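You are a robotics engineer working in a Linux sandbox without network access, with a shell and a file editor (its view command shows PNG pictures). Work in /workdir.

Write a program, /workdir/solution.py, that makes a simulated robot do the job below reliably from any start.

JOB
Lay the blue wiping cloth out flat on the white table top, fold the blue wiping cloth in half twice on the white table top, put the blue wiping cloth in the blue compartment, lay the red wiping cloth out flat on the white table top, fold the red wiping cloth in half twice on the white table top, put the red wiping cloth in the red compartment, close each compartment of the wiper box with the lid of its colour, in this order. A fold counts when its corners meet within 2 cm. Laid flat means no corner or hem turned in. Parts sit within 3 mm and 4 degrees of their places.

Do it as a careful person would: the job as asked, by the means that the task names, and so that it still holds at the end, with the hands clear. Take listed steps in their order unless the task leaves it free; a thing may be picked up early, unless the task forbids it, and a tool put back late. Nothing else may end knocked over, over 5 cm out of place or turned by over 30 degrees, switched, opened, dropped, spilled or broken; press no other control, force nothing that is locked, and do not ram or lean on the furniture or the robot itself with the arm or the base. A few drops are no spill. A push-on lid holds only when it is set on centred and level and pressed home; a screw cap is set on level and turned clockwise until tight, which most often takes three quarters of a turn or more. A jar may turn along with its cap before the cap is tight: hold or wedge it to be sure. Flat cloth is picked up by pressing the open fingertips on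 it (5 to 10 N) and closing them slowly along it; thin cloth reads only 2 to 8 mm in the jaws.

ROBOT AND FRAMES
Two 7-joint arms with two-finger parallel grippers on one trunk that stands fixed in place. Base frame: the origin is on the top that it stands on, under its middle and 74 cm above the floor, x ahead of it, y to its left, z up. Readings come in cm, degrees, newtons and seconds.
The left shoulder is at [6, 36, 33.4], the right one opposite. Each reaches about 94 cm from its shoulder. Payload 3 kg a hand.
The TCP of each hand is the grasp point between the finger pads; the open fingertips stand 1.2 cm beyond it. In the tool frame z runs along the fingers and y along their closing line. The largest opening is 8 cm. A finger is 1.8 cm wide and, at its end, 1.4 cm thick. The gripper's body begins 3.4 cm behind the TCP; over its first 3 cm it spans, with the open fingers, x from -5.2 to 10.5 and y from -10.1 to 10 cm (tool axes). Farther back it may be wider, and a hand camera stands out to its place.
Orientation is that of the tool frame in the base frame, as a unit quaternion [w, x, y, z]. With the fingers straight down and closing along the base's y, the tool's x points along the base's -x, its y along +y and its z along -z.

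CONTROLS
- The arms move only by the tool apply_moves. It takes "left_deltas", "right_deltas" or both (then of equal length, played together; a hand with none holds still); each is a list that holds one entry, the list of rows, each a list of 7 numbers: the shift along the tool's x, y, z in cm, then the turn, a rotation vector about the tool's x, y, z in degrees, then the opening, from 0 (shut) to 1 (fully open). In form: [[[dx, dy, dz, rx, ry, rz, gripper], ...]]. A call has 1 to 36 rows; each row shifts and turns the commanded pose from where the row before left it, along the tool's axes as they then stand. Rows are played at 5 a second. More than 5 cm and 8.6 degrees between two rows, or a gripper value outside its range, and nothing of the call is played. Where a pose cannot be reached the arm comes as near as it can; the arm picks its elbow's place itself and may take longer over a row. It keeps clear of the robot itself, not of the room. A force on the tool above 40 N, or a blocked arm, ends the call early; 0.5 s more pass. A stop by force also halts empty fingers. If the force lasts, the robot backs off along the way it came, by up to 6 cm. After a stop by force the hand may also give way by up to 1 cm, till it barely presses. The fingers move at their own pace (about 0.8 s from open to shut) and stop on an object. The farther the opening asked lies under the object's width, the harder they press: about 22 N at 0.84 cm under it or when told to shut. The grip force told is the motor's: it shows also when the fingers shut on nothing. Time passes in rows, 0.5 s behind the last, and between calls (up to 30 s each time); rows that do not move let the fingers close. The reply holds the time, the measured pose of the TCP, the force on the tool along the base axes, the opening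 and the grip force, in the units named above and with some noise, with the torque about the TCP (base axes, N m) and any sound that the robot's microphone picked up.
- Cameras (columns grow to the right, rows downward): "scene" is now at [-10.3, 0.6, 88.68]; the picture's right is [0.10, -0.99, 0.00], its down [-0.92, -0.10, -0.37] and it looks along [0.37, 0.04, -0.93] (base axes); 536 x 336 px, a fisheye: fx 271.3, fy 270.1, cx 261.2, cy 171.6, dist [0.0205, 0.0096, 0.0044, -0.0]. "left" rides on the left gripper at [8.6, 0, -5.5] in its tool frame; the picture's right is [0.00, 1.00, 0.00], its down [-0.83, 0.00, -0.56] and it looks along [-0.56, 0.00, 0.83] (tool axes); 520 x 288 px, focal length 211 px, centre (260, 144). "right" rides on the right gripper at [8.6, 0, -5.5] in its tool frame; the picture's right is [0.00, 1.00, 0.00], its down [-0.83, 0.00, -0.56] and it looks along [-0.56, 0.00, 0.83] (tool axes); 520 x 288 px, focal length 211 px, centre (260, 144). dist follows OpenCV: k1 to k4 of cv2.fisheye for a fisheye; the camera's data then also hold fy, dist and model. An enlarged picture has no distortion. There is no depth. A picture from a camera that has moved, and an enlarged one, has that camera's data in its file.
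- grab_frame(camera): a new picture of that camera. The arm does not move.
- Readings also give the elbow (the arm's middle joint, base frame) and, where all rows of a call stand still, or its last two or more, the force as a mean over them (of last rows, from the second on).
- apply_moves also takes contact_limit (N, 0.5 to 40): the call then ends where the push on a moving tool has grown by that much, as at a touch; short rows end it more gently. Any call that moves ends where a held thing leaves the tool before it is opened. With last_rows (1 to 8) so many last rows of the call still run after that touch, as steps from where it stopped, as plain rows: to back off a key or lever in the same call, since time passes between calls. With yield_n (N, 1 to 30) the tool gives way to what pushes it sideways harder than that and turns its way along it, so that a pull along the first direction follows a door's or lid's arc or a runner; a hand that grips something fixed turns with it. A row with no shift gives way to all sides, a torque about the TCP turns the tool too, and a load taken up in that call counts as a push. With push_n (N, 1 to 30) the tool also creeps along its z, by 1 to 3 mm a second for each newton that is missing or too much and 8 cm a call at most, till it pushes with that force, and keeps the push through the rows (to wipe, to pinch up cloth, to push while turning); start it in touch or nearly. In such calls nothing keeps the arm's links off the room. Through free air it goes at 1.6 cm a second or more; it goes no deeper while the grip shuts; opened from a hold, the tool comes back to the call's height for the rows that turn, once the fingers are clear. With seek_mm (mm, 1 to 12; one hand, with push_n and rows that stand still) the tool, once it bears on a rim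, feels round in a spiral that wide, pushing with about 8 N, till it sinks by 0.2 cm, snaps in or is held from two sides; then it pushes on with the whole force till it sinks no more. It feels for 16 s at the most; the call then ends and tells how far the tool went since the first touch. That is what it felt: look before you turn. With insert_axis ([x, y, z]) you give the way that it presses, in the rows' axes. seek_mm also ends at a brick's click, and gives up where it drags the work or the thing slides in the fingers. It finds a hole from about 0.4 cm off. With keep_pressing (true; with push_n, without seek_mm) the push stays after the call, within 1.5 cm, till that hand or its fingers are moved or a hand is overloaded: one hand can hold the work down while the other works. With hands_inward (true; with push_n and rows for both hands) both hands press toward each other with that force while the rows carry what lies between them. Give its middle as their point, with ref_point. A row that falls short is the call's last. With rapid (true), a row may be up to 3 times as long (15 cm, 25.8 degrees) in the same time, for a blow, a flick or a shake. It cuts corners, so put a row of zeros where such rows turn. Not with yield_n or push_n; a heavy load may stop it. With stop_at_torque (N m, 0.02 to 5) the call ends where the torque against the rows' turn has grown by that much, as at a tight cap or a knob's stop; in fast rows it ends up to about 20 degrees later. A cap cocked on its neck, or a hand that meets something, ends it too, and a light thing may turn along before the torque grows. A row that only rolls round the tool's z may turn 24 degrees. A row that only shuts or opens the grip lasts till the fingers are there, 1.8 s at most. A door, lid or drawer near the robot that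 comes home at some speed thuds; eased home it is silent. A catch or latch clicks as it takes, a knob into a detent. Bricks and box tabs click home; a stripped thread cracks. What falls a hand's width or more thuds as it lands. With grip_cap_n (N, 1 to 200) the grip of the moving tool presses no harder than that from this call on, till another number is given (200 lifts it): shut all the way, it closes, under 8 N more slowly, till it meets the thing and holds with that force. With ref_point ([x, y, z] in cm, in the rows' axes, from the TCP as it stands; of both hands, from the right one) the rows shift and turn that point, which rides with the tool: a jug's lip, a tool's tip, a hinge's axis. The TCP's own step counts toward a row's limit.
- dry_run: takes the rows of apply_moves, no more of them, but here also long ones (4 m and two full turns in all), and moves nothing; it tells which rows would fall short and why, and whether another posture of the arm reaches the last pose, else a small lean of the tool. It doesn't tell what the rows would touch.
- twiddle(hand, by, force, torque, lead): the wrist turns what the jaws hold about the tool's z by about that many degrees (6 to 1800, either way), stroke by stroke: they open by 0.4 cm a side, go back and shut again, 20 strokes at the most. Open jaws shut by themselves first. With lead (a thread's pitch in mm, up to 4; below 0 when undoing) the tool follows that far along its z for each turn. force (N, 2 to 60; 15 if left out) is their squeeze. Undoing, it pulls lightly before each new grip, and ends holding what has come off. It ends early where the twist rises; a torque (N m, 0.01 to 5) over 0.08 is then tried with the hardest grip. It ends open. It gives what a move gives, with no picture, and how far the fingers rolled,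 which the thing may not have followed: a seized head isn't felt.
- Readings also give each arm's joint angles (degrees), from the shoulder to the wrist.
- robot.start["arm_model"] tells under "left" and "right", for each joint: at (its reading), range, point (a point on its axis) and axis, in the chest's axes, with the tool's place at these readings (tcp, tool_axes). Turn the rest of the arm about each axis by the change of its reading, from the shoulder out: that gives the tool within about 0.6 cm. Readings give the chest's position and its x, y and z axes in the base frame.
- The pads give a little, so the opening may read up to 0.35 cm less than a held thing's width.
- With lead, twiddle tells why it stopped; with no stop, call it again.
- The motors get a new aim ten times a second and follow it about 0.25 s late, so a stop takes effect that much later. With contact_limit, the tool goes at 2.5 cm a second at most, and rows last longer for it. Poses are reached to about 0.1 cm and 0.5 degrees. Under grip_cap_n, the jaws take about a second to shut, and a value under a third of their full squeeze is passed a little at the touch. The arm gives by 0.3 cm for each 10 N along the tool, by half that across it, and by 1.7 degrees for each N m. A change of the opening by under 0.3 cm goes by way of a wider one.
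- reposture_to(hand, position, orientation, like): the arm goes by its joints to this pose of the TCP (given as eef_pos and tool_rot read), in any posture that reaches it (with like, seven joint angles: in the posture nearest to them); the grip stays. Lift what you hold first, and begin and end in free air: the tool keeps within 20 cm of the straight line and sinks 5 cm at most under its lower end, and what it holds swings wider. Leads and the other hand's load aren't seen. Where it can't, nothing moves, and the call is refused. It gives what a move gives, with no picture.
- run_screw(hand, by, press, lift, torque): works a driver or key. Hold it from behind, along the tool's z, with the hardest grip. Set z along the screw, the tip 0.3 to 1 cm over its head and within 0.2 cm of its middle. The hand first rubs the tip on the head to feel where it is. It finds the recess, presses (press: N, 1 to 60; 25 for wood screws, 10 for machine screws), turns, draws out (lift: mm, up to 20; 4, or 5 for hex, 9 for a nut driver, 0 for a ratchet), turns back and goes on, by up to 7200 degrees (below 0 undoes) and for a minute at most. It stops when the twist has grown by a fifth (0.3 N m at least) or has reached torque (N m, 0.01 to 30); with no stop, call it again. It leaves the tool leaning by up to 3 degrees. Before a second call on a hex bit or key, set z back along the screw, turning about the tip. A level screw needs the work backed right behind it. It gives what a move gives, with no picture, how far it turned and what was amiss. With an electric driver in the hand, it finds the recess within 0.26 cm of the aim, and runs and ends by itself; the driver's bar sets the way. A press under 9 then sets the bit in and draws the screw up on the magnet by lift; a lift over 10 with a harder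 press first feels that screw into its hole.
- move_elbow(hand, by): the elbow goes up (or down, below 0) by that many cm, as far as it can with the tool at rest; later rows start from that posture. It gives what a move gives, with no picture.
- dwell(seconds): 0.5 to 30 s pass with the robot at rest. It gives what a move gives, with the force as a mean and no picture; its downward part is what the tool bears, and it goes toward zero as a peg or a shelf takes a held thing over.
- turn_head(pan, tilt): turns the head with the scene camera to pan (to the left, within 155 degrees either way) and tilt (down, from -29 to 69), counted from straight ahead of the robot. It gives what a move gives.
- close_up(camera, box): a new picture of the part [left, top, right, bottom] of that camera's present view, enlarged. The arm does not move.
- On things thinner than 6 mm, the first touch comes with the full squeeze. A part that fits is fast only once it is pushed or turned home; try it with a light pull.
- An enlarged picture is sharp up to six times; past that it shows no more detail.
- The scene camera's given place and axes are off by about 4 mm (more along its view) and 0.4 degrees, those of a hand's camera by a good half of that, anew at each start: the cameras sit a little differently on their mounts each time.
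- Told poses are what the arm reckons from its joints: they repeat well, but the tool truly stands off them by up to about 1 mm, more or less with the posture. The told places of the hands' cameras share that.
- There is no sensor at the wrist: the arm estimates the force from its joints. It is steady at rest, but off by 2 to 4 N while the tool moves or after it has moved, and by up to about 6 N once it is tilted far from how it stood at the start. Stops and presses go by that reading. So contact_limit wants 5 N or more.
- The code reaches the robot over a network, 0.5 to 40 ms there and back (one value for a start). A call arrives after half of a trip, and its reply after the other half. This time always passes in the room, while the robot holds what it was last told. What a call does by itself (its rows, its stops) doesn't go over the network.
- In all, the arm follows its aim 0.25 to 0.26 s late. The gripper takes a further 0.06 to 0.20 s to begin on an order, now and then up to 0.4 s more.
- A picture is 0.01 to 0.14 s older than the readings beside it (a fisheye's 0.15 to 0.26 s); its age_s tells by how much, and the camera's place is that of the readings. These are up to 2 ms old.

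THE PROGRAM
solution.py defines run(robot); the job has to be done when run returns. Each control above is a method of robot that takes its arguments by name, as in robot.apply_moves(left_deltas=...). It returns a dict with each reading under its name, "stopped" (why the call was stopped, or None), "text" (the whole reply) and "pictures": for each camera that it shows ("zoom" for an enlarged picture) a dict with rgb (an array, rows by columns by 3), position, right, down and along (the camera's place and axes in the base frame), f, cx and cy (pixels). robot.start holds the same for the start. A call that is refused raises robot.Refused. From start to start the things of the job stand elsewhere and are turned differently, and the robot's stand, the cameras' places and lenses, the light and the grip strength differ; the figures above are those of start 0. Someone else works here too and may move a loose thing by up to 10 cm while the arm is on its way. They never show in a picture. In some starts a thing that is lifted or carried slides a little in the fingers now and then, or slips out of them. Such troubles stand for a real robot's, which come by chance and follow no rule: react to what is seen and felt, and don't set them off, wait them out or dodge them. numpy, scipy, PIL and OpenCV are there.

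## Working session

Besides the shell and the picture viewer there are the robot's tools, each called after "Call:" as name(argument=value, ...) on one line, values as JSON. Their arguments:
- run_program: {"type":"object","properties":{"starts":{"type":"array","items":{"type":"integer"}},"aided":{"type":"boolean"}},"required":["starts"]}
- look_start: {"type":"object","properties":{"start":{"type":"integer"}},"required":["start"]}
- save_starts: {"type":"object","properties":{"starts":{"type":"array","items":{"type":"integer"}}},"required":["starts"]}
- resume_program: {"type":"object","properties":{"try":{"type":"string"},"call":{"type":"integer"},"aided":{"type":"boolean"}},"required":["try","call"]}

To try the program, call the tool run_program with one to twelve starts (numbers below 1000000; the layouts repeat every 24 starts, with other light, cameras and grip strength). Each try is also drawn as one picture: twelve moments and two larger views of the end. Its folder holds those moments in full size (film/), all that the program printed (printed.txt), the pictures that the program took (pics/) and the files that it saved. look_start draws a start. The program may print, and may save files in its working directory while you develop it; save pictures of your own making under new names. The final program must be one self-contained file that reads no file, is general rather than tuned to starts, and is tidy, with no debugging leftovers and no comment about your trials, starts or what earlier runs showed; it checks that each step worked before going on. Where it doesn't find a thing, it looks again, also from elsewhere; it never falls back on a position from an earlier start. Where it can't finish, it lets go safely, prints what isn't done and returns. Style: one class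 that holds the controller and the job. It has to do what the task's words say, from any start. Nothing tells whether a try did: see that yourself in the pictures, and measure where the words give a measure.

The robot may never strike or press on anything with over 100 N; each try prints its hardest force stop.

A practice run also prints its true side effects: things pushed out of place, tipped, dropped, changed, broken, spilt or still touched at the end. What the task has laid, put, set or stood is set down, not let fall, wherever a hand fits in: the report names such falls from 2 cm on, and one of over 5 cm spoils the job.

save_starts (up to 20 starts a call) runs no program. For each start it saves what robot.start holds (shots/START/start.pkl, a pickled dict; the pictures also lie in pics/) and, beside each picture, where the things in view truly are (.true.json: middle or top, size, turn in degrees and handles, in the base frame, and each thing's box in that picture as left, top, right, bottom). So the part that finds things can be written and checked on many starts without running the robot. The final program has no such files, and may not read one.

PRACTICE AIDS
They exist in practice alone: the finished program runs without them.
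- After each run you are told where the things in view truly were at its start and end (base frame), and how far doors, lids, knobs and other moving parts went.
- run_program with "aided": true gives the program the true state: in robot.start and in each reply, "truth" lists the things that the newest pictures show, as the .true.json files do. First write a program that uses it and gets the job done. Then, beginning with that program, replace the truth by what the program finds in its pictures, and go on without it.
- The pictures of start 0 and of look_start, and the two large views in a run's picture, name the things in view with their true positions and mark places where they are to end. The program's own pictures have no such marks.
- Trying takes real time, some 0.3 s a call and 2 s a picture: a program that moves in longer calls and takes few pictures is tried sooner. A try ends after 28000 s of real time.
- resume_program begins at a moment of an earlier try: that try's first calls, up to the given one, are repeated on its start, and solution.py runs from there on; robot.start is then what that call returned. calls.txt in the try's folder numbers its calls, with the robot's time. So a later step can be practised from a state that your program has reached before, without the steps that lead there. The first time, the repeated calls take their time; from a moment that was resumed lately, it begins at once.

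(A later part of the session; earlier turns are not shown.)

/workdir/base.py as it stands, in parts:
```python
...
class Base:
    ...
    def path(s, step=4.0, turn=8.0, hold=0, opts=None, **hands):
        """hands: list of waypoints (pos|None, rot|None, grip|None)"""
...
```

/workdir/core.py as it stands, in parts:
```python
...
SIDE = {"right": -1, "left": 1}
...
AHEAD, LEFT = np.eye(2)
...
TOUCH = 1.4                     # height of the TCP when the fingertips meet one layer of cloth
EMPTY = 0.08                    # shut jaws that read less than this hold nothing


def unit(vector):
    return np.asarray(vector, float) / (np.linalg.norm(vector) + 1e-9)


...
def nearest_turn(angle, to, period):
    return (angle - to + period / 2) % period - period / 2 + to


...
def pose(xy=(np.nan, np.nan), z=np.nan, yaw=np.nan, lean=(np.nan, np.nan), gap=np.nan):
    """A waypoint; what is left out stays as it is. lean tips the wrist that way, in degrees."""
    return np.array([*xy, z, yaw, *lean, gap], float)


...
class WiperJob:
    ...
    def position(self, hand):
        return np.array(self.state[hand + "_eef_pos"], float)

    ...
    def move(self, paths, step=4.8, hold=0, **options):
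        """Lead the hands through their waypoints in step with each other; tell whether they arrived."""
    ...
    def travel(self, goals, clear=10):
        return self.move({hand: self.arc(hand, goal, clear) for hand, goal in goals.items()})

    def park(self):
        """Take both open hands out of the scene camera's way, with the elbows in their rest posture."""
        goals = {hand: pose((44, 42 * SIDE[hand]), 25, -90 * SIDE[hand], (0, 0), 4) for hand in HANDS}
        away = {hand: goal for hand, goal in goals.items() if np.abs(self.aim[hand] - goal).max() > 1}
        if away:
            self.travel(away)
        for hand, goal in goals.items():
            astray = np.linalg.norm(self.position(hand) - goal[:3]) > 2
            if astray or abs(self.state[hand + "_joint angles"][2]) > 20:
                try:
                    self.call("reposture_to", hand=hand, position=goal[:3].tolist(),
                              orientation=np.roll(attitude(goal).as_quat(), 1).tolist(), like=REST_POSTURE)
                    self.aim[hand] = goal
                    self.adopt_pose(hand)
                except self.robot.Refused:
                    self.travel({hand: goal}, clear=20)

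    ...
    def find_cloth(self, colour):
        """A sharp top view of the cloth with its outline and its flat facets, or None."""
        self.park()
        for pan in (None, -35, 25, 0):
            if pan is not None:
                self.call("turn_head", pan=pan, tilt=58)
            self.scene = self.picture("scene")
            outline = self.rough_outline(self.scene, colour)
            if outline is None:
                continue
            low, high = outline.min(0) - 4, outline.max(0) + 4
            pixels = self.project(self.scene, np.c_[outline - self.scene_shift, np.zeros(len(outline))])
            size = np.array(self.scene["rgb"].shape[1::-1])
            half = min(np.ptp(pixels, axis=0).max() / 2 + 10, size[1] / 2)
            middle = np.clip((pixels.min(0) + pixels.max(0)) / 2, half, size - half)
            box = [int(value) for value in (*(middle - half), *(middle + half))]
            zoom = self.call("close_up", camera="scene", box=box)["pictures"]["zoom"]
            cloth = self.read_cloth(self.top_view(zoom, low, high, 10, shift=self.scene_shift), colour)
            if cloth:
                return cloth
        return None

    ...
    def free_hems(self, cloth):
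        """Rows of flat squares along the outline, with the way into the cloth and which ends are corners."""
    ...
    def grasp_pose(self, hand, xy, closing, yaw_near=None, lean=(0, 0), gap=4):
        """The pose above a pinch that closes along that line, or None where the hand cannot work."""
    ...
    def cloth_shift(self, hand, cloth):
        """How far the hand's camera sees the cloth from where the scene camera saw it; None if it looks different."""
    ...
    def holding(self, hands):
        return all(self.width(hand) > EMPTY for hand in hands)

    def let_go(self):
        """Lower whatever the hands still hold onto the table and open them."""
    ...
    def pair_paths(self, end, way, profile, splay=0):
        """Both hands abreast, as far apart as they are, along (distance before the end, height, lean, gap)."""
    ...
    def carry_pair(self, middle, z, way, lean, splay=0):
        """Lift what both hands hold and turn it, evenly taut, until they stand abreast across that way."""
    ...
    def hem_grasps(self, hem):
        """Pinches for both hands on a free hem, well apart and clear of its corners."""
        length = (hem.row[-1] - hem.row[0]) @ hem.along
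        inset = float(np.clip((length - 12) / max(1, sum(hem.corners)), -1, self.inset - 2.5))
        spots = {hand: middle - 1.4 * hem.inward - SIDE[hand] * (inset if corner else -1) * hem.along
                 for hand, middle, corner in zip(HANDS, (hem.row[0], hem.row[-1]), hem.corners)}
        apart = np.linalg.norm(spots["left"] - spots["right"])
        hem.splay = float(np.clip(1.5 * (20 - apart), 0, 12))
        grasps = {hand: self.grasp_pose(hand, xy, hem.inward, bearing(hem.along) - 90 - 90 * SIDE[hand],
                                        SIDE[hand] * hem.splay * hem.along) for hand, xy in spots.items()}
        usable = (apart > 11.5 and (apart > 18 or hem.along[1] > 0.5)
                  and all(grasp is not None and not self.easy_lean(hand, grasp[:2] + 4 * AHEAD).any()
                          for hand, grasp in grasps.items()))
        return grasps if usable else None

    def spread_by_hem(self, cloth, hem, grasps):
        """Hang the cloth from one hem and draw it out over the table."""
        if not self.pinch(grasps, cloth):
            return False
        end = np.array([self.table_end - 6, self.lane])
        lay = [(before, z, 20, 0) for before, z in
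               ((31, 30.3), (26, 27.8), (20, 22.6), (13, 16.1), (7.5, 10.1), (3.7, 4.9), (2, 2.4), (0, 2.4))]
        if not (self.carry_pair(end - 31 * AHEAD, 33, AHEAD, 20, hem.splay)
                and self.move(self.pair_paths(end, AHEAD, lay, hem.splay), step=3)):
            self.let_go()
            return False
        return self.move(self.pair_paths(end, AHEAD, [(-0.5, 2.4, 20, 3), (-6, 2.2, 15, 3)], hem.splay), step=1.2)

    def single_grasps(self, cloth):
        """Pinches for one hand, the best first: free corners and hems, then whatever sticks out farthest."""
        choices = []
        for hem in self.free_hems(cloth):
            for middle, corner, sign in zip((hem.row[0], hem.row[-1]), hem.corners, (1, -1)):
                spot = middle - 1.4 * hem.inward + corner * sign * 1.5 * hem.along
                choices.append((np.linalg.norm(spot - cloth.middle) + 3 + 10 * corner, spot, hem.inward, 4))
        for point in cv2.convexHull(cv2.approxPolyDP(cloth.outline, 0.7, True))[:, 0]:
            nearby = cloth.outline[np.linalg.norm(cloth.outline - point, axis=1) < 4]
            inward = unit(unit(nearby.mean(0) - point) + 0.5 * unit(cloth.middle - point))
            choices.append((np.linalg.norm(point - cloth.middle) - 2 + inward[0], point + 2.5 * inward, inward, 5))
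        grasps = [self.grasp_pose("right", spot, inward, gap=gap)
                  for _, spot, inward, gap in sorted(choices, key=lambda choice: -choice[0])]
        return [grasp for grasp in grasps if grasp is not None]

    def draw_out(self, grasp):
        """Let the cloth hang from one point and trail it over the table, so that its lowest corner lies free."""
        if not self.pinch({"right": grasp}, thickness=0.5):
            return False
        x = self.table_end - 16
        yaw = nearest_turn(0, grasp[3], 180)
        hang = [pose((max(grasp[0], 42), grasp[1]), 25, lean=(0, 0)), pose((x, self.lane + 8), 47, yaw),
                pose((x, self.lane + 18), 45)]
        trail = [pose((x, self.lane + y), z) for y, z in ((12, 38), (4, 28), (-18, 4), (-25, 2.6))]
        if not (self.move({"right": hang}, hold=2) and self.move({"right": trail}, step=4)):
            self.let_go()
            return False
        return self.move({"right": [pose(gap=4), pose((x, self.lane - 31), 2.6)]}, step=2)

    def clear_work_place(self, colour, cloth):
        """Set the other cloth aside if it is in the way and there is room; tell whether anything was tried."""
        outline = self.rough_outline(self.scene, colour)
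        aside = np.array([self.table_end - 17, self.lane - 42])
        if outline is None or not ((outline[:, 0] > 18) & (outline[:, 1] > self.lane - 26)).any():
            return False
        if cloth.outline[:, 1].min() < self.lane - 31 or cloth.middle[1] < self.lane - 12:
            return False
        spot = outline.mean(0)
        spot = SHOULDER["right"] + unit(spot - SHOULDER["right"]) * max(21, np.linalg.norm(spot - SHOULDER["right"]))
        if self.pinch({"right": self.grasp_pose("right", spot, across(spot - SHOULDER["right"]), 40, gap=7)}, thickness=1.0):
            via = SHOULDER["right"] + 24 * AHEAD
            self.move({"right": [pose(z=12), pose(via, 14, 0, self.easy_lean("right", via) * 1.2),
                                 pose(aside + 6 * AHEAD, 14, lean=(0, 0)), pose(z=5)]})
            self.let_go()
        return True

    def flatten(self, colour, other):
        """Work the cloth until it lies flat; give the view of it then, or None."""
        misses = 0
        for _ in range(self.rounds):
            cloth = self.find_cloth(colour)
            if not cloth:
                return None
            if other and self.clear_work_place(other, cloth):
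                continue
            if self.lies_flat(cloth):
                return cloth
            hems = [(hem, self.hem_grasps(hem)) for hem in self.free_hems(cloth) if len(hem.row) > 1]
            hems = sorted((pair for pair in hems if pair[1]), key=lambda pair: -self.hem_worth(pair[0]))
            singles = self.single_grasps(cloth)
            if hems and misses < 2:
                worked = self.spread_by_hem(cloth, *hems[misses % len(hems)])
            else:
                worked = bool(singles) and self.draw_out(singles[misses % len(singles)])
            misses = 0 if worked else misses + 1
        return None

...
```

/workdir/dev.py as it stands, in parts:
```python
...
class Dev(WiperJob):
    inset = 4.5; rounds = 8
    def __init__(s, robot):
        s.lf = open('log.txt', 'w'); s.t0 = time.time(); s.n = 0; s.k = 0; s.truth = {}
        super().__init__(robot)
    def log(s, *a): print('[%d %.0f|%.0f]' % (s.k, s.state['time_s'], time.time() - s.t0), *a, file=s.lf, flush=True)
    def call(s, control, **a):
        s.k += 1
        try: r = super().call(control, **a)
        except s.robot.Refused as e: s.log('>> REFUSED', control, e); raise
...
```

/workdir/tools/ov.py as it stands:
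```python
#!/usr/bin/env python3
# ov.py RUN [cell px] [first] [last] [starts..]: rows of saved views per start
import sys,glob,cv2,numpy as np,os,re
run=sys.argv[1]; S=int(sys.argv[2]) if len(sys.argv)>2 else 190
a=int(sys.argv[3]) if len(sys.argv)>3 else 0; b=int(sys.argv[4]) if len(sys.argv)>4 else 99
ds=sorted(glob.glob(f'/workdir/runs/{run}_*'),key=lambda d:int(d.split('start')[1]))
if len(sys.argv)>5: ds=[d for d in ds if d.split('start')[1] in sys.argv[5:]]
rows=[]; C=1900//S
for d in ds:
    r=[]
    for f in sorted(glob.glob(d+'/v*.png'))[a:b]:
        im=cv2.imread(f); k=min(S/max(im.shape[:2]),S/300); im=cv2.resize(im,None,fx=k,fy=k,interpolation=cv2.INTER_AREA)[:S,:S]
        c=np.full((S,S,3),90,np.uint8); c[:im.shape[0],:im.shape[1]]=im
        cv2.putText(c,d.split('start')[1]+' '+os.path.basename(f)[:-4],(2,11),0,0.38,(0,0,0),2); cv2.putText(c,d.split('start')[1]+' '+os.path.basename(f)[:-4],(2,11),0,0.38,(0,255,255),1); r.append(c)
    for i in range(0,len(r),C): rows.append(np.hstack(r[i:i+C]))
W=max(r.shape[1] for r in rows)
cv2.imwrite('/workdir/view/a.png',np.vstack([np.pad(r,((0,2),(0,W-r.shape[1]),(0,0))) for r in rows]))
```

```bash
cd /workdir && tools/ov.py 019 235 && for k in 1 4; do echo == $k; grep -E '> ' runs/019_start$k/log.txt | sed 's/\[\[.*\]\]//' | cut -c1-150; done; tail -qn1 runs/019*/log.txt | cut -c1-20
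```

```text
== 1
[4 7|16] >> survey [29.2,62.2]
[6 7|22] >> see v01 area 192 [1]  open 0.24 top 5.7
[13 15|62] >> pinch True r [56,-10,151] w0.23
[19 28|153] >> see v02 area 349 [5, 1]  open 0.42 top 2.6
[21 32|158] > shift right [-0.7,0.5] 0.90
[22 32|159] > shift left [-0.4,-0.5] 0.97
[23 33|161] >> ! left hand out of reach, approached as far as the arm can: row 2 (row 2: the arm would meet the other arm; short by 2.0 cm and 0.0 deg
[29 43|188] >> pinch False r [43,-24,106] w4.97 l [39,-13,-74] w5.00
[33 48|199] >> see v03 area 360 [4, 2]  open 0.44 top 2.5
[41 61|240] >> pinch True r [39,-13,24] w0.22
[47 74|288] >> see v04 area 383 [7, 1, 1]  open 0.44 top 3.6
[56 86|332] >> pinch True r [22,-19,47] w0.51
[63 98|383] >> see v05 area 383 [7, 1, 1]  open 0.44 top 3.6
[70 107|408] >> pinch True r [43,-0,-2] w0.19
[76 120|462] >> see v06 area 304 [1, 1]  open 0.36 top 5.3
[84 133|518] >> pinch True r [45,-27,140] w0.26
[91 149|597] >> see v07 area 267 [1, 1]  open 0.32 top 4.4
[99 159|633] >> pinch True r [47,-2,21] w0.23
[105 172|680] >> see v08 area 430 [6, 3, 1] (3, 3) lack 5.3 exc 8.2  open 0.50 top 3.5
[107 175|685] > shift right [0.2,0.1] 0.97
[108 175|686] > shift left [-0.1,-0.3] 0.93
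[112 179|697] >> pinch True r [40,-11,71] w0.18 l [44,0,-109] w0.23
== 4
[4 7|14] >> survey [29.5,62.5]
[6 7|20] >> see v01 area 211 [1]  open 0.26 top 5.4
[14 16|54] >> pinch True r [42,-11,54] w0.24
[20 29|135] >> see v02 area 284 [1, 1]  open 0.37 top 3.6
[27 37|165] >> STOP stopped in row 1 (right hand): the force on the tool passed its limit at 40 N (the reading
[28 38|169] >> STOP stopped in row 1 (right hand): the force on the tool passed its limit at 40 N (the reading
[30 40|175] >> STOP stopped in row 1 (right hand): the force on the tool passed its limit at 40 N (the reading
[32 41|183] >> pinch True r [23,-14,52] w0.67
[39 53|231] >> see v03 area 284 [1]  open 0.37 top 3.6
[47 66|269] >> pinch True r [48,-26,24] w0.29
[53 79|320] >> see v04 area 453 [2, 2, 1, 1]  open 0.55 top 3.3
[61 94|360] >> pinch True r [46,-26,-20] w0.41
[68 113|415] >> see v05 area 467 [1, 1, 1, 1]  open 0.55 top 3.1
[76 121|436] >> pinch True r [50,-27,46] w0.26
[82 135|511] >> see v06 area 356 [1, 1, 1]  open 0.43 top 3.9
[90 144|541] >> pinch True r [48,2,28] w0.24
[96 157|609] >> see v07 area 315 [3]  open 0.39 top 4.2
[103 166|638] >> pinch True r [47,-28,17] w0.24
[110 186|701] >> see v08 area 366 [3]  open 0.47 top 3.1
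[118 201|750] >> pinch True r [47,-27,-9] w0.40
[75 118|440] >> see 
[115 188|752] app l 
[113 188|727] app r 
[107 183|708] >> pin
[121 211|813] app r 
[114 186|726] app l 
```

View /workdir/view/a.png

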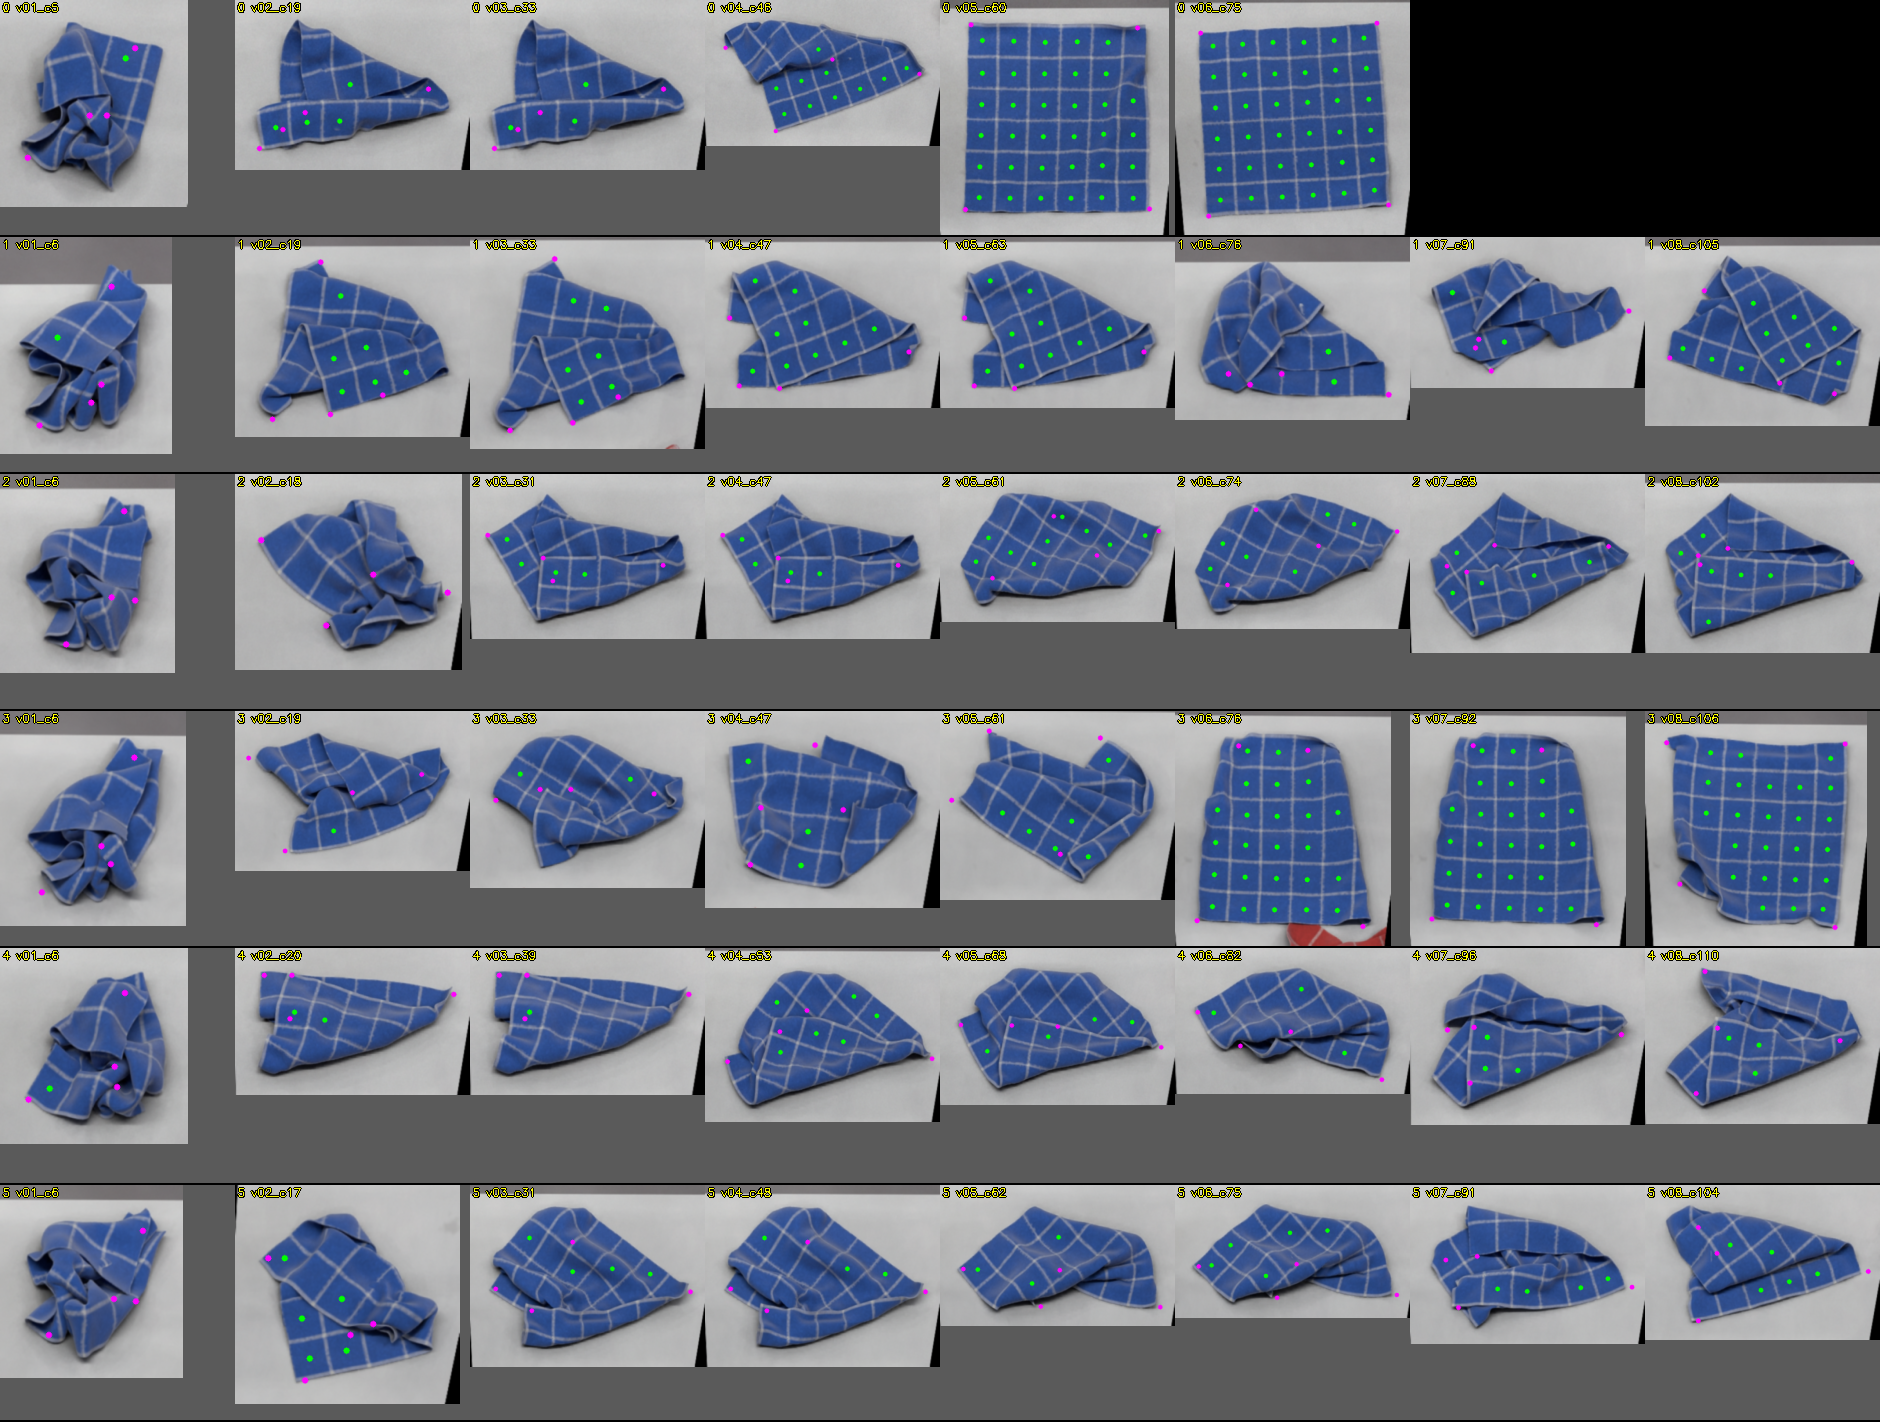

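```bash
cd /workdir && for k in 2 5; do echo == $k; grep -B2 'STOP' runs/019_start$k/log.txt | cut -c1-120; done; grep -h '>> !' runs/019*/log.txt | cut -c1-190; grep -h survey runs/019*/log.txt; sed -n '/^\[53 /,/^\[68 /p' runs/019_start4/log.txt | cut -c1-110
```

```text
== 2
[37 64|271] app r [25.28,-17.9,1.71] F [-1.0,-2.0,22.0] w 7.02 q [-2,17,34,164,-38,22,27]
[38 65|276] app r [25.35,-17.8,1.78] F [2.0,0.0,6.0] w 5.08 q [-2,17,34,164,-38,22,27]
[38 65|276] >> STOP stopped in row 1 (right hand): the force on the tool passed its limit at 40 N (the reading
== 5
[35 64|271] app r [18.72,-17.61,1.71] F [0.0,-2.0,10.0] w 6.99 q [12,17,34,165,-27,31,19]
[36 65|277] app r [18.92,-17.47,1.84] F [1.0,-2.0,4.0] w 7.02 q [10,17,36,165,-28,32,20]
[36 65|277] >> STOP stopped in row 2 (right hand): the force on the tool passed its limit at 44 N (the reading
[37 66|280] app r [18.91,-17.47,1.77] F [1.0,-1.0,3.0] w 7.02 q [10,17,36,165,-28,32,20]
[37 66|280] >> STOP stopped in row 1 (right hand): the force on the tool passed its limit at 40 N (the reading
[38 67|283] app r [18.96,-17.46,1.7] F [0.0,-2.0,14.0] w 6.99 q [10,17,36,165,-29,31,20]
[39 67|286] app r [18.98,-17.4,1.8] F [1.0,-2.0,3.0] w 6.01 q [10,17,36,165,-28,32,20]
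[39 67|286] >> STOP stopped in row 1 (right hand): the force on the tool passed its limit at 40 N (the reading
[23 33|161] >> ! left hand out of reach, approached as far as the arm can: row 2 (row 2: the arm would meet the other arm; short by 2.0 cm and 0.0 degrees)
[107 183|708] >> ! left hand out of reach, approached as far as the arm can: row 16 (row 16: the arm would meet the other arm; short by 2.2 cm and 3.0 degrees)
[3 6|13] >> survey [29.2,62.2]
[4 7|16] >> survey [29.2,62.2]
[4 7|16] >> survey [29.5,62.0]
[4 6|14] >> survey [27.9,62.0]
[4 7|14] >> survey [29.5,62.5]
[4 7|13] >> survey [30.2,62.2]
[53 79|320] >> see v04 area 453 [2, 2, 1, 1] [[48.4,-3.8,0.2],[43.9,-29.7,1.2],[52.0,-8.4,0.1],[43.4,5.1,0.8]]
[54 84|324] app r [45.77,-26.32,9.96] F [0.0,0.0,2.0] w 5.0 q [-29,8,40,154,-13,20,42]
[55 85|327] app r [45.81,-26.27,2.22] F [-0.0,1.0,-0.0] w 5.0 q [-15,24,20,149,-40,12,63]
[56 86|331] app r [45.89,-26.26,1.75] F [-1.0,0.0,0.0] w 5.0 q [-14,24,19,148,-41,11,64]
[57 87|333] app r [45.79,-26.25,1.5] F [0.0,0.0,0.0] w 5.0 q [-13,25,18,148,-42,11,64]
[58 88|336] app r [45.85,-26.23,1.4] F [-0.0,-1.0,2.0] w 5.0 q [-13,25,18,148,-42,11,64]
[59 88|338] app r [45.9,-26.22,1.38] F [-2.0,-0.0,12.0] w 5.02 q [-13,25,18,148,-42,11,64]
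[60 94|356] app r [45.9,-26.2,1.38] F [-2.0,0.0,9.0] w 0.43 q [-12,25,17,148,-42,10,65]
[61 94|360] app r [45.79,-26.29,2.87] F [0.0,1.0,0.0] w 0.41 q [-16,22,21,150,-39,12,62]
[61 94|360] >> pinch True r [46,-26,-20] w0.41
[62 99|376] app r [46.42,16.48,45.04] F [0.0,-0.0,-0.0] w 0.41 q [10,31,61,74,-27,90,67]
[63 103|394] app r [46.5,-26.42,2.47] F [-0.0,2.0,-0.0] w 0.41 q [-30,27,32,146,-54,17,52]
[64 105|400] app r [46.5,-32.41,2.45] F [-1.0,3.0,-1.0] w 4.01 q [-36,26,30,148,-53,15,44]
[65 108|406] app r [43.99,-42.0,24.8] F [-0.0,2.0,-1.0] w 4.01 q [-125,47,116,151,-47,63,-64]
[66 113|411] rep r [43.99,-41.95,25.01] F [-1.0,1.0,-2.0] w 4.01 q [-8,-22,-1,155,-0,47,-98]
[68 113|415] >> see v05 area 467 [1, 1, 1, 1] [[48.1,-4.5,0.2],[44.3,-31.2,0.7],[47.9,-12.7,0.1],[48.3,4.6,0.7
```

```bash
cd /workdir && cat > tools/ed.py <<'EOF'
import re
class Src:
    def __init__(s,f='/workdir/core.py'): s.f=f; s.t=open(f).read()
    def rep(s,a,b):
        assert s.t.count(a)==1,(s.t.count(a),a); s.t=s.t.replace(a,b)
    def span(s,name):
        m=re.search(r'(    @\w+\n)?    def %s\(.*?\n(?=\n(    @|    def |    # ---|\n)|\Z)'%name,s.t,re.S); assert m,name; return m.span()
    def method(s,name,text):
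        a,b=s.span(name); s.t=s.t[:a]+(text.strip('\n')+'\n'+s.t[b:] if text else s.t[b+1:])
    def after(s,name,text):
        a,b=s.span(name); s.t=s.t[:b]+'\n'+text.strip('\n')+'\n'+s.t[b:]
    def save(s):
        open(s.f,'w').write(s.t); t=open('/workdir/core.py').read()+open('/workdir/dev.py').read(); compile(t,'solution.py','exec'); open('/workdir/solution.py','w').write(t)
EOF
python3 - <<'EOF'
import sys; sys.path.insert(0,'tools'); from ed import *
s=Src()
s.rep("pose((44, 42 * SIDE[hand]), 25,","pose((56, 47 * SIDE[hand]), 16,")
s.rep('''or None."""
        self.park()
        for pan''','''or None."""
        for pan''')
s.rep('''            cloth = self.find_cloth(colour)
            if not cloth:
                return None''','''            self.park()
            cloth = self.find_cloth(colour)
            if not cloth:
                return None''')
s.method('pinch','''
    def pinch(self, grasps, cloth=None, thickness=0.0, press=True):
        """Press the open fingertips on the cloth and shut them; with a view of it, check and trim the aim first."""
        if not self.travel(grasps):
            return False
        spots = {hand: grasp[:2] for hand, grasp in grasps.items()}
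        if cloth:
            shifts = [self.cloth_shift(hand, cloth) for hand in grasps]
            if any(shift is None for shift in shifts):
                return False
            spots = {hand: spots[hand] + (shift + np.mean(shifts, 0)) / 2 for hand, shift in zip(grasps, shifts)}
            self.scene_shift = np.clip(self.scene_shift + 0.5 * np.mean(shifts, 0), -2, 2)
        self.move({hand: [pose(xy, TOUCH + thickness + 3), pose(z=TOUCH + thickness + 0.4)] for hand, xy in spots.items()},
                  step=3)
        heights = {hand: TOUCH + thickness - 0.2 for hand in grasps}
        for _ in range(8 * press):
            self.move({hand: [pose(z=z)] for hand, z in heights.items()}, step=0.3)
            gives = {hand: self.position(hand)[2] - self.aim[hand][2] for hand in grasps}
            if all(0.15 < give < 0.35 for give in gives.values()):
                break
            heights = {hand: max(1.0, self.position(hand)[2] - 0.25) for hand in grasps}
        for _ in range(4):
            if self.move({hand: [pose(gap=0)] for hand in grasps}):
                break
            self.move({hand: [pose(z=self.position(hand)[2] + 0.1)] for hand in grasps})
        self.move({hand: [pose(z=self.position(hand)[2] + 1.5, gap=0)] for hand in grasps})
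        return self.holding(grasps)
''')
s.rep('''rest posture."""
        goals''','''rest posture."""
        self.let_go()
        goals''')
s.method('spread_by_hem','''
    def spread(self, splay=0):
        """Let the cloth hang between both hands and draw it out over the table."""
        apart = np.linalg.norm(self.aim["left"][:2] - self.aim["right"][:2])
        share, lean = min(1.0, 34 / apart), np.interp(apart, [28, 40], [20, 32])
        end = np.array([self.table_end - 6, self.lane + 1])
        lay = [(share * before, 1.3 + share * height, np.interp(height, [15, 29], [20, lean]), 0) for before, height in LAY]
        if not (self.carry_pair(end - lay[0][0] * AHEAD, lay[0][1] + 3, AHEAD, lean, splay)
                and self.move(self.pair_paths(end, AHEAD, lay, splay), step=3)):
            return False
        return self.move(self.pair_paths(end, AHEAD, [(-0.5, 2.4, 20, 3), (-6, 2.2, 15, 3)], splay), step=1.2)
''')
s.rep("hold nothing\n","""hold nothing
# The way of the fingertips that lays a hanging cloth out: distance before the end, and height.
LAY = ((31, 29), (26, 26.5), (20, 21.3), (13, 14.8), (7.5, 8.8), (3.7, 3.6), (2, 1.1), (0, 1.1))
""")
s.method('single_grasps','''
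    def edge_spots(self, cloth):
        """Where one hand can pinch the cloth's edge: on free hems, or on whatever sticks out of the outline."""
        spots = []
        for hem in self.free_hems(cloth):
            for index, middle in enumerate(hem.row):
                slide = 1.5 * (hem.corners[0] * (index == 0) * 1 - hem.corners[1] * (index == len(hem.row) - 1))
                spots.append(SimpleNamespace(xy=middle - 1.4 * hem.inward + slide * hem.along, inward=hem.inward,
                                             gap=4, trust=4 + 4 * any(hem.corners)))
        for point in cv2.convexHull(cv2.approxPolyDP(cloth.outline, 0.7, True))[:, 0]:
            nearby = cloth.outline[np.linalg.norm(cloth.outline - point, axis=1) < 4]
            inward = unit(unit(nearby.mean(0) - point) + 0.5 * unit(cloth.middle - point))
            spots.append(SimpleNamespace(xy=point + 1.8 * inward, inward=inward, gap=4.5,
                                         trust=inward[0] + np.linalg.norm(nearby.mean(0) - point)))
        return spots

    def single_grasps(self, hand, cloth, worth):
        spots = sorted(self.edge_spots(cloth), key=lambda spot: -spot.trust - worth(spot.xy))
        grasps = [self.grasp_pose(hand, spot.xy, spot.inward, gap=spot.gap) for spot in spots if worth(spot.xy) > -15]
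        return [grasp for grasp in grasps if grasp is not None]
''')
s.method('draw_out','''
    def open_up(self, colour, grasp):
        """Trail the cloth out from one point of its edge, take its tail in the other hand and spread it crosswise."""
        if not self.pinch({"right": grasp}, thickness=0.3):
            return False
        end = np.array([self.table_end - 16, self.lane - 27])
        trail = [pose(end + 1.7 * before * LEFT, 1.2 + 1.42 * height) for before, height in LAY]
        hang = [pose((max(grasp[0], 44), grasp[1]), 20, lean=(0, 0)),
                pose(end + 25 * LEFT, 46, nearest_turn(0, grasp[3], 180)), pose(trail[0][:2], 44)]
        if not (self.move({"right": hang}, step=4, hold=4) and self.move({"right": trail}, step=3.5)):
            return False
        cloth = self.find_cloth(colour)
        tails = cloth and self.single_grasps("left", cloth, lambda xy: -abs(np.linalg.norm(xy - end) - 34))
        if tails and self.pinch({"left": tails[0]}, thickness=0.2):
            self.spread()
        return True
''')
s.rep('''gap=7)}, thickness=1.0):''','''gap=7)}, thickness=0.4, press=False):''')
s.rep('''pose(aside + 6 * AHEAD, 14, lean=(0, 0)), pose(z=5)]})
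            self.let_go()''','''pose(aside + 4 * AHEAD, 14, lean=(0, 0)), pose(aside, 5)]})''')
s.rep("self.single_grasps(cloth)\n",'self.single_grasps("right", cloth, lambda xy: np.linalg.norm(xy - cloth.middle))\n')
s.rep("worked = self.spread_by_hem(cloth, *hems[misses % len(hems)])","hem, grasps = hems[misses % len(hems)]\n                worked = self.pinch(grasps, cloth) and self.spread(hem.splay)")
s.rep("self.draw_out(singles","self.open_up(colour, singles")
s.rep("apart > 11.5 and (apart > 18","apart > 11.8 and (apart > 18")
s.rep("(length - 12) /","(length - 14) /")
s.rep("1.5 * (20 - apart), 0, 12","2 * (20 - apart), 0, 15")
s.save()
d=Src('dev.py'); d.rep("rounds = 8","rounds = 6"); d.save()
EOF
```

```text
(no output)
```

Call:
run_program(starts=[1,2,3,4,5,7,8,9], aided=true)

```text
start 1: the program ran to its end; ended at 123 s after 65 calls; force stops 0; side effects: none; picture: runs/020_start1/film.png
truly, at the start (base frame, cm): blue wiping cloth middle [51.4, -15.1, 1.9], its own corners [[49.2, -16.6, 0.1], [44.0, -8.7, 3.9], [46.9, -15.3, 5.4], [61.7, -17.9, 0.1]], 24% lying open; white table top top [19.5, 11.0, 0.0], turned 90.0 degrees; blue compartment top [48.3, 39.0, 0.4], turned 90.0 degrees; red wiping cloth middle [23.0, -21.0, 1.5], its own corners [[28.2, -31.5, 0.1], [26.8, -21.5, 0.1], [27.2, -8.1, 0.1], [13.8, -19.2, 0.1]], 33% lying open; red compartment top [28.7, 39.0, 0.4], turned 90.0 degrees; blue lid middle [25.6, 62.5, 1.8], turned 88.0 degrees; red lid middle [50.6, 64.0, 1.8], turned 90.0 degrees; wiper box middle [38.5, 39.0, 2.5], turned 90.0 degrees
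truly, at the end (base frame, cm): blue wiping cloth middle [49.0, 20.4, 3.7], its own corners [[37.3, 24.8, 1.4], [45.3, 9.4, 4.1], [51.3, 26.9, 1.5], [47.9, 19.8, 3.6]], 28% lying open; white table top top [19.5, 11.0, 0.0], turned 90.0 degrees; blue compartment top [55.2, 16.9, 0.4], turned 80.0 degrees; red compartment top [35.9, 20.3, 0.4], turned 80.0 degrees; blue lid middle [25.6, 62.5, 1.8], turned 88.0 degrees; red lid middle [50.6, 64.0, 1.8], turned 90.0 degrees; wiper box middle [45.6, 18.6, 2.5], turned 80.0 degrees

start 2: the program ran to its end; ended at 136 s after 75 calls; force stops 0; side effects: wiper blue is still touched; picture: runs/020_start2/film.png
truly, at the start (base frame, cm): blue wiping cloth middle [49.1, -14.5, 1.8], its own corners [[47.6, -16.9, 0.1], [41.6, -11.1, 3.1], [47.3, -19.9, 2.8], [58.6, -18.5, 0.1]], 23% lying open; white table top top [19.5, 11.0, 0.0], turned 90.0 degrees; blue compartment top [48.3, 39.0, 0.4], turned 90.0 degrees; red wiping cloth middle [25.4, -19.7, 1.7], its own corners [[23.8, -28.5, 0.1], [27.9, -21.3, 0.1], [33.6, -8.3, 0.1], [16.9, -22.9, 0.1]], 29% lying open; red compartment top [28.7, 39.0, 0.4], turned 90.0 degrees; blue lid middle [22.4, 62.9, 1.8], turned -64.0 degrees; red lid middle [49.1, 63.2, 1.8], turned 92.0 degrees
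truly, at the end (base frame, cm): blue wiping cloth middle [48.7, 23.1, 28.8], its own corners [[53.0, 19.7, 15.0], [51.9, 24.2, 13.2], [42.7, 19.4, 31.1], [43.9, 23.8, 32.9]], 14% lying open; white table top top [19.5, 11.0, 0.0], turned 90.0 degrees; red wiping cloth middle [47.3, -43.6, 1.7], its own corners [[45.0, -43.3, 0.1], [45.6, -38.8, 0.1], [54.8, -50.0, 0.1], [43.6, -44.6, 1.3]], 22% lying open; red compartment top [40.7, 21.3, 0.4], turned 93.0 degrees; blue lid middle [22.4, 62.9, 1.8], turned -64.0 degrees; red lid middle [49.1, 63.2, 1.8], turned 92.0 degrees; wiper box middle [50.5, 21.7, 2.5], turned 93.0 degrees

start 3: the program ran to its end; ended at 139 s after 81 calls; force stops 0; side effects: none; picture: runs/020_start3/film.png
truly, at the start (base frame, cm): blue wiping cloth middle [48.5, -15.3, 1.8], its own corners [[47.1, -16.9, 0.1], [41.3, -9.3, 3.0], [44.9, -18.1, 5.2], [58.4, -21.1, 0.1]], 25% lying open; white table top top [19.5, 11.0, 0.0], turned 90.0 degrees; blue compartment top [48.3, 39.0, 0.4], turned 90.0 degrees; red wiping cloth middle [22.5, -16.7, 1.5], its own corners [[23.2, -27.4, 0.1], [26.2, -18.1, 0.1], [31.3, -6.5, 0.1], [14.7, -11.4, 0.1]], 32% lying open; red compartment top [28.7, 39.0, 0.4], turned 90.0 degrees; blue lid middle [14.7, 65.6, 1.8], turned 129.0 degrees; red lid middle [48.7, 61.6, 1.8], turned 94.0 degrees
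truly, at the end (base frame, cm): blue wiping cloth middle [43.7, -2.4, 0.2], its own corners [[29.1, -17.2, 0.6], [29.1, 12.3, 0.2], [58.4, 12.2, 1.1], [57.8, -16.6, 1.4]], 99% lying open; white table top top [19.5, 11.0, 0.0], turned 90.0 degrees; blue compartment top [48.3, 39.0, 0.4], turned 90.0 degrees; red wiping cloth middle [47.5, -44.3, 2.1], its own corners [[41.6, -45.0, 0.1], [48.3, -39.2, 0.1], [55.9, -51.4, 0.1], [45.6, -38.4, 0.1]], 21% lying open; red compartment top [28.7, 39.0, 0.4], turned 90.0 degrees; blue lid middle [14.7, 65.6, 1.8], turned 129.0 degrees; red lid middle [48.7, 61.6, 1.8], turned 94.0 degrees; wiper box middle [38.5, 39.0, 2.5], turned 90.0 degrees

start 4: the program ran to its end; ended at 129 s after 73 calls; force stops 5, the hardest at 44 N; side effects: none; picture: runs/020_start4/film.png
truly, at the start (base frame, cm): blue wiping cloth middle [47.4, -18.1, 1.9], its own corners [[46.9, -18.7, 0.1], [42.6, -7.7, 0.1], [44.3, -19.0, 5.0], [56.2, -20.0, 0.1]], 26% lying open; white table top top [19.5, 11.0, 0.0], turned 90.0 degrees; blue compartment top [48.3, 39.0, 0.4], turned 90.0 degrees; red wiping cloth middle [23.4, -16.2, 1.4], its own corners [[23.9, -26.2, 0.1], [26.6, -17.5, 0.1], [29.5, -3.4, 0.1], [12.9, -19.6, 0.1]], 32% lying open; red compartment top [28.7, 39.0, 0.4], turned 90.0 degrees; blue lid middle [15.4, 62.7, 1.8], turned 20.0 degrees; red lid middle [43.3, 73.7, 1.8], turned -37.0 degrees
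truly, at the end (base frame, cm): blue wiping cloth middle [47.4, 24.7, 3.4], its own corners [[47.3, 20.5, 0.9], [42.3, 29.1, 0.5], [50.0, 29.3, 3.2], [52.8, 23.7, 3.3]], 24% lying open; white table top top [19.5, 11.0, 0.0], turned 90.0 degrees; blue compartment top [60.8, 29.2, 0.4], turned 104.0 degrees; red compartment top [41.8, 24.6, 0.4], turned 104.0 degrees; blue lid middle [15.4, 62.7, 1.8], turned 20.0 degrees; red lid middle [43.3, 73.7, 1.8], turned -37.0 degrees; wiper box middle [51.3, 26.9, 2.5], turned 104.0 degrees

start 5: the program ran to its end; ended at 128 s after 66 calls; force stops 0; side effects: none; picture: runs/020_start5/film.png
truly, at the start (base frame, cm): blue wiping cloth middle [50.5, -17.9, 1.8], its own corners [[48.8, -20.2, 0.1], [44.2, -11.9, 3.0], [48.5, -23.0, 1.6], [57.5, -23.9, 0.1]], 25% lying open; white table top top [19.5, 11.0, 0.0], turned 90.0 degrees; blue compartment top [48.3, 39.0, 0.4], turned 90.0 degrees; red wiping cloth middle [19.1, -20.8, 1.6], its own corners [[22.1, -32.5, 0.4], [21.9, -22.6, 0.1], [26.1, -8.3, 0.1], [9.3, -20.6, 0.1]], 32% lying open; red compartment top [28.7, 39.0, 0.4], turned 90.0 degrees; blue lid middle [17.1, 61.6, 1.8], turned 88.0 degrees; red lid middle [49.9, 61.5, 1.8], turned -95.0 degrees
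truly, at the end (base frame, cm): blue wiping cloth middle [56.5, 21.8, 4.1], its own corners [[62.5, 18.4, -1.2], [67.1, 26.2, 1.2], [58.0, 22.1, 5.9], [45.7, 20.4, 0.5]], 28% lying open; white table top top [19.5, 11.0, 0.0], turned 90.0 degrees; blue compartment top [57.9, 29.6, 0.4], turned 152.0 degrees; red wiping cloth middle [47.6, -42.3, 2.0], its own corners [[56.2, -41.4, 0.3], [45.6, -38.0, 0.1], [52.5, -48.7, 0.4], [47.3, -42.3, 1.4]], 18% lying open; red compartment top [48.6, 12.3, 0.4], turned 152.0 degrees; blue lid middle [17.1, 61.6, 1.8], turned 88.0 degrees; red lid middle [49.9, 61.5, 1.8], turned -95.0 degrees; wiper box middle [53.2, 21.0, 2.5], turned 152.0 degrees

start 7: the program ran to its end; ended at 99 s after 55 calls; force stops 0; side effects: none; picture: runs/020_start7/film.png
truly, at the start (base frame, cm): blue wiping cloth middle [48.4, -18.8, 1.7], its own corners [[48.5, -18.3, 0.1], [43.3, -11.8, 2.5], [46.1, -21.9, 3.9], [55.1, -26.7, 0.1]], 23% lying open; white table top top [19.5, 11.0, 0.0], turned 90.0 degrees; blue compartment top [48.3, 39.0, 0.4], turned 90.0 degrees; red wiping cloth middle [25.3, -14.1, 1.6], its own corners [[24.2, -23.5, 0.1], [27.6, -15.6, 0.1], [33.2, -4.1, 1.4], [15.5, -16.0, 0.3]], 24% lying open; red compartment top [28.7, 39.0, 0.4], turned 90.0 degrees; blue lid middle [17.5, 63.5, 1.8], turned -13.0 degrees; red lid middle [49.3, 62.2, 1.8], turned 87.0 degrees
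truly, at the end (base frame, cm): blue wiping cloth middle [43.2, 25.3, 2.8], its own corners [[35.7, 23.6, 0.1], [48.7, 23.2, 0.1], [39.4, 29.8, 5.2], [41.9, 22.6, 5.2]], 18% lying open; white table top top [19.5, 11.0, 0.0], turned 90.0 degrees; blue compartment top [48.3, 39.0, 0.4], turned 90.0 degrees; red wiping cloth middle [45.3, -41.6, 1.7], its own corners [[42.2, -48.6, 0.1], [33.2, -39.0, 0.4], [58.6, -36.5, 0.9], [41.0, -42.1, 0.2]], 26% lying open; red compartment top [28.7, 39.0, 0.4], turned 90.0 degrees; blue lid middle [17.5, 63.5, 1.8], turned -13.0 degrees; red lid middle [49.3, 62.2, 1.8], turned 87.0 degrees; wiper box middle [38.5, 39.0, 2.5], turned 90.0 degrees

start 8: the program ran to its end; ended at 186 s after 100 calls; force stops 0; side effects: wiper blue is still touched; picture: runs/020_start8/film.png
truly, at the start (base frame, cm): blue wiping cloth middle [49.4, -22.5, 1.5], its own corners [[49.0, -22.1, 0.1], [46.5, -12.0, 0.1], [44.6, -23.8, 4.0], [59.6, -23.0, 0.1]], 26% lying open; white table top top [19.5, 11.0, 0.0], turned 90.0 degrees; blue compartment top [48.3, 39.0, 0.4], turned 90.0 degrees; red wiping cloth middle [23.2, -16.6, 1.7], its own corners [[28.0, -29.3, 2.1], [27.5, -17.6, 0.1], [28.5, -4.0, 0.1], [15.4, -14.8, 0.1]], 32% lying open; red compartment top [28.7, 39.0, 0.4], turned 90.0 degrees; blue lid middle [18.5, 61.5, 1.8], turned 81.0 degrees; red lid middle [43.3, 61.5, 1.8], turned 79.0 degrees
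truly, at the end (base frame, cm): blue wiping cloth middle [57.6, -3.5, 0.9], its own corners [[58.4, -14.6, 1.6], [57.1, -6.1, 3.6], [55.3, 15.3, 1.3], [46.8, -5.9, 2.3]], 46% lying open; white table top top [19.5, 11.0, 0.0], turned 90.0 degrees; blue compartment top [48.3, 39.0, 0.4], turned 90.0 degrees; red wiping cloth middle [48.3, -44.4, 1.8], its own corners [[53.8, -54.8, 0.4], [50.7, -41.9, 0.1], [56.4, -40.9, 0.1], [44.4, -43.2, 0.1]], 24% lying open; red compartment top [28.7, 39.0, 0.4], turned 90.0 degrees; blue lid middle [18.5, 61.5, 1.8], turned 81.0 degrees; red lid middle [43.3, 61.5, 1.8], turned 79.0 degrees; wiper box middle [38.5, 39.0, 2.5], turned 90.0 degrees

start 9: the program ran to its end; ended at 51 s after 36 calls; force stops 1, the hardest at 40 N; side effects: wiper blue on the floor; picture: runs/020_start9/film.png
truly, at the start (base frame, cm): blue wiping cloth middle [50.2, -26.1, 1.7], its own corners [[49.1, -26.0, 0.1], [43.7, -20.5, 2.9], [46.5, -29.9, 2.8], [58.8, -31.2, 0.1]], 26% lying open; white table top top [19.5, 11.0, 0.0], turned 90.0 degrees; blue compartment top [48.3, 39.0, 0.4], turned 90.0 degrees; red wiping cloth middle [21.7, -18.7, 1.4], its own corners [[21.9, -28.8, 0.1], [24.4, -20.3, 0.1], [27.8, -5.5, 0.1], [11.5, -22.4, 0.1]], 33% lying open; red compartment top [28.7, 39.0, 0.4], turned 90.0 degrees; blue lid middle [18.3, 61.2, 1.8], turned 174.0 degrees; red lid middle [42.7, 61.8, 1.8], turned 80.0 degrees
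truly, at the end (base frame, cm): blue wiping cloth middle [68.8, -45.8, -73.2], its own corners [[80.0, -54.0, -73.9], [76.4, -57.4, -73.1], [58.3, -42.4, -73.9], [60.8, -38.4, -73.9]], 41% lying open; white table top top [19.5, 11.0, 0.0], turned 90.0 degrees; blue compartment top [48.3, 39.0, 0.4], turned 90.0 degrees; red wiping cloth middle [21.7, -18.7, 1.4], its own corners [[21.9, -28.8, 0.1], [24.4, -20.3, 0.1], [27.8, -5.5, 0.1], [11.5, -22.4, 0.1]], 33% lying open; red compartment top [28.7, 39.0, 0.4], turned 90.0 degrees; blue lid middle [18.3, 61.2, 1.8], turned 174.0 degrees; red lid middle [42.7, 61.8, 1.8], turned 80.0 degrees; wiper box middle [38.5, 39.0, 2.5], turned 90.0 degrees
```

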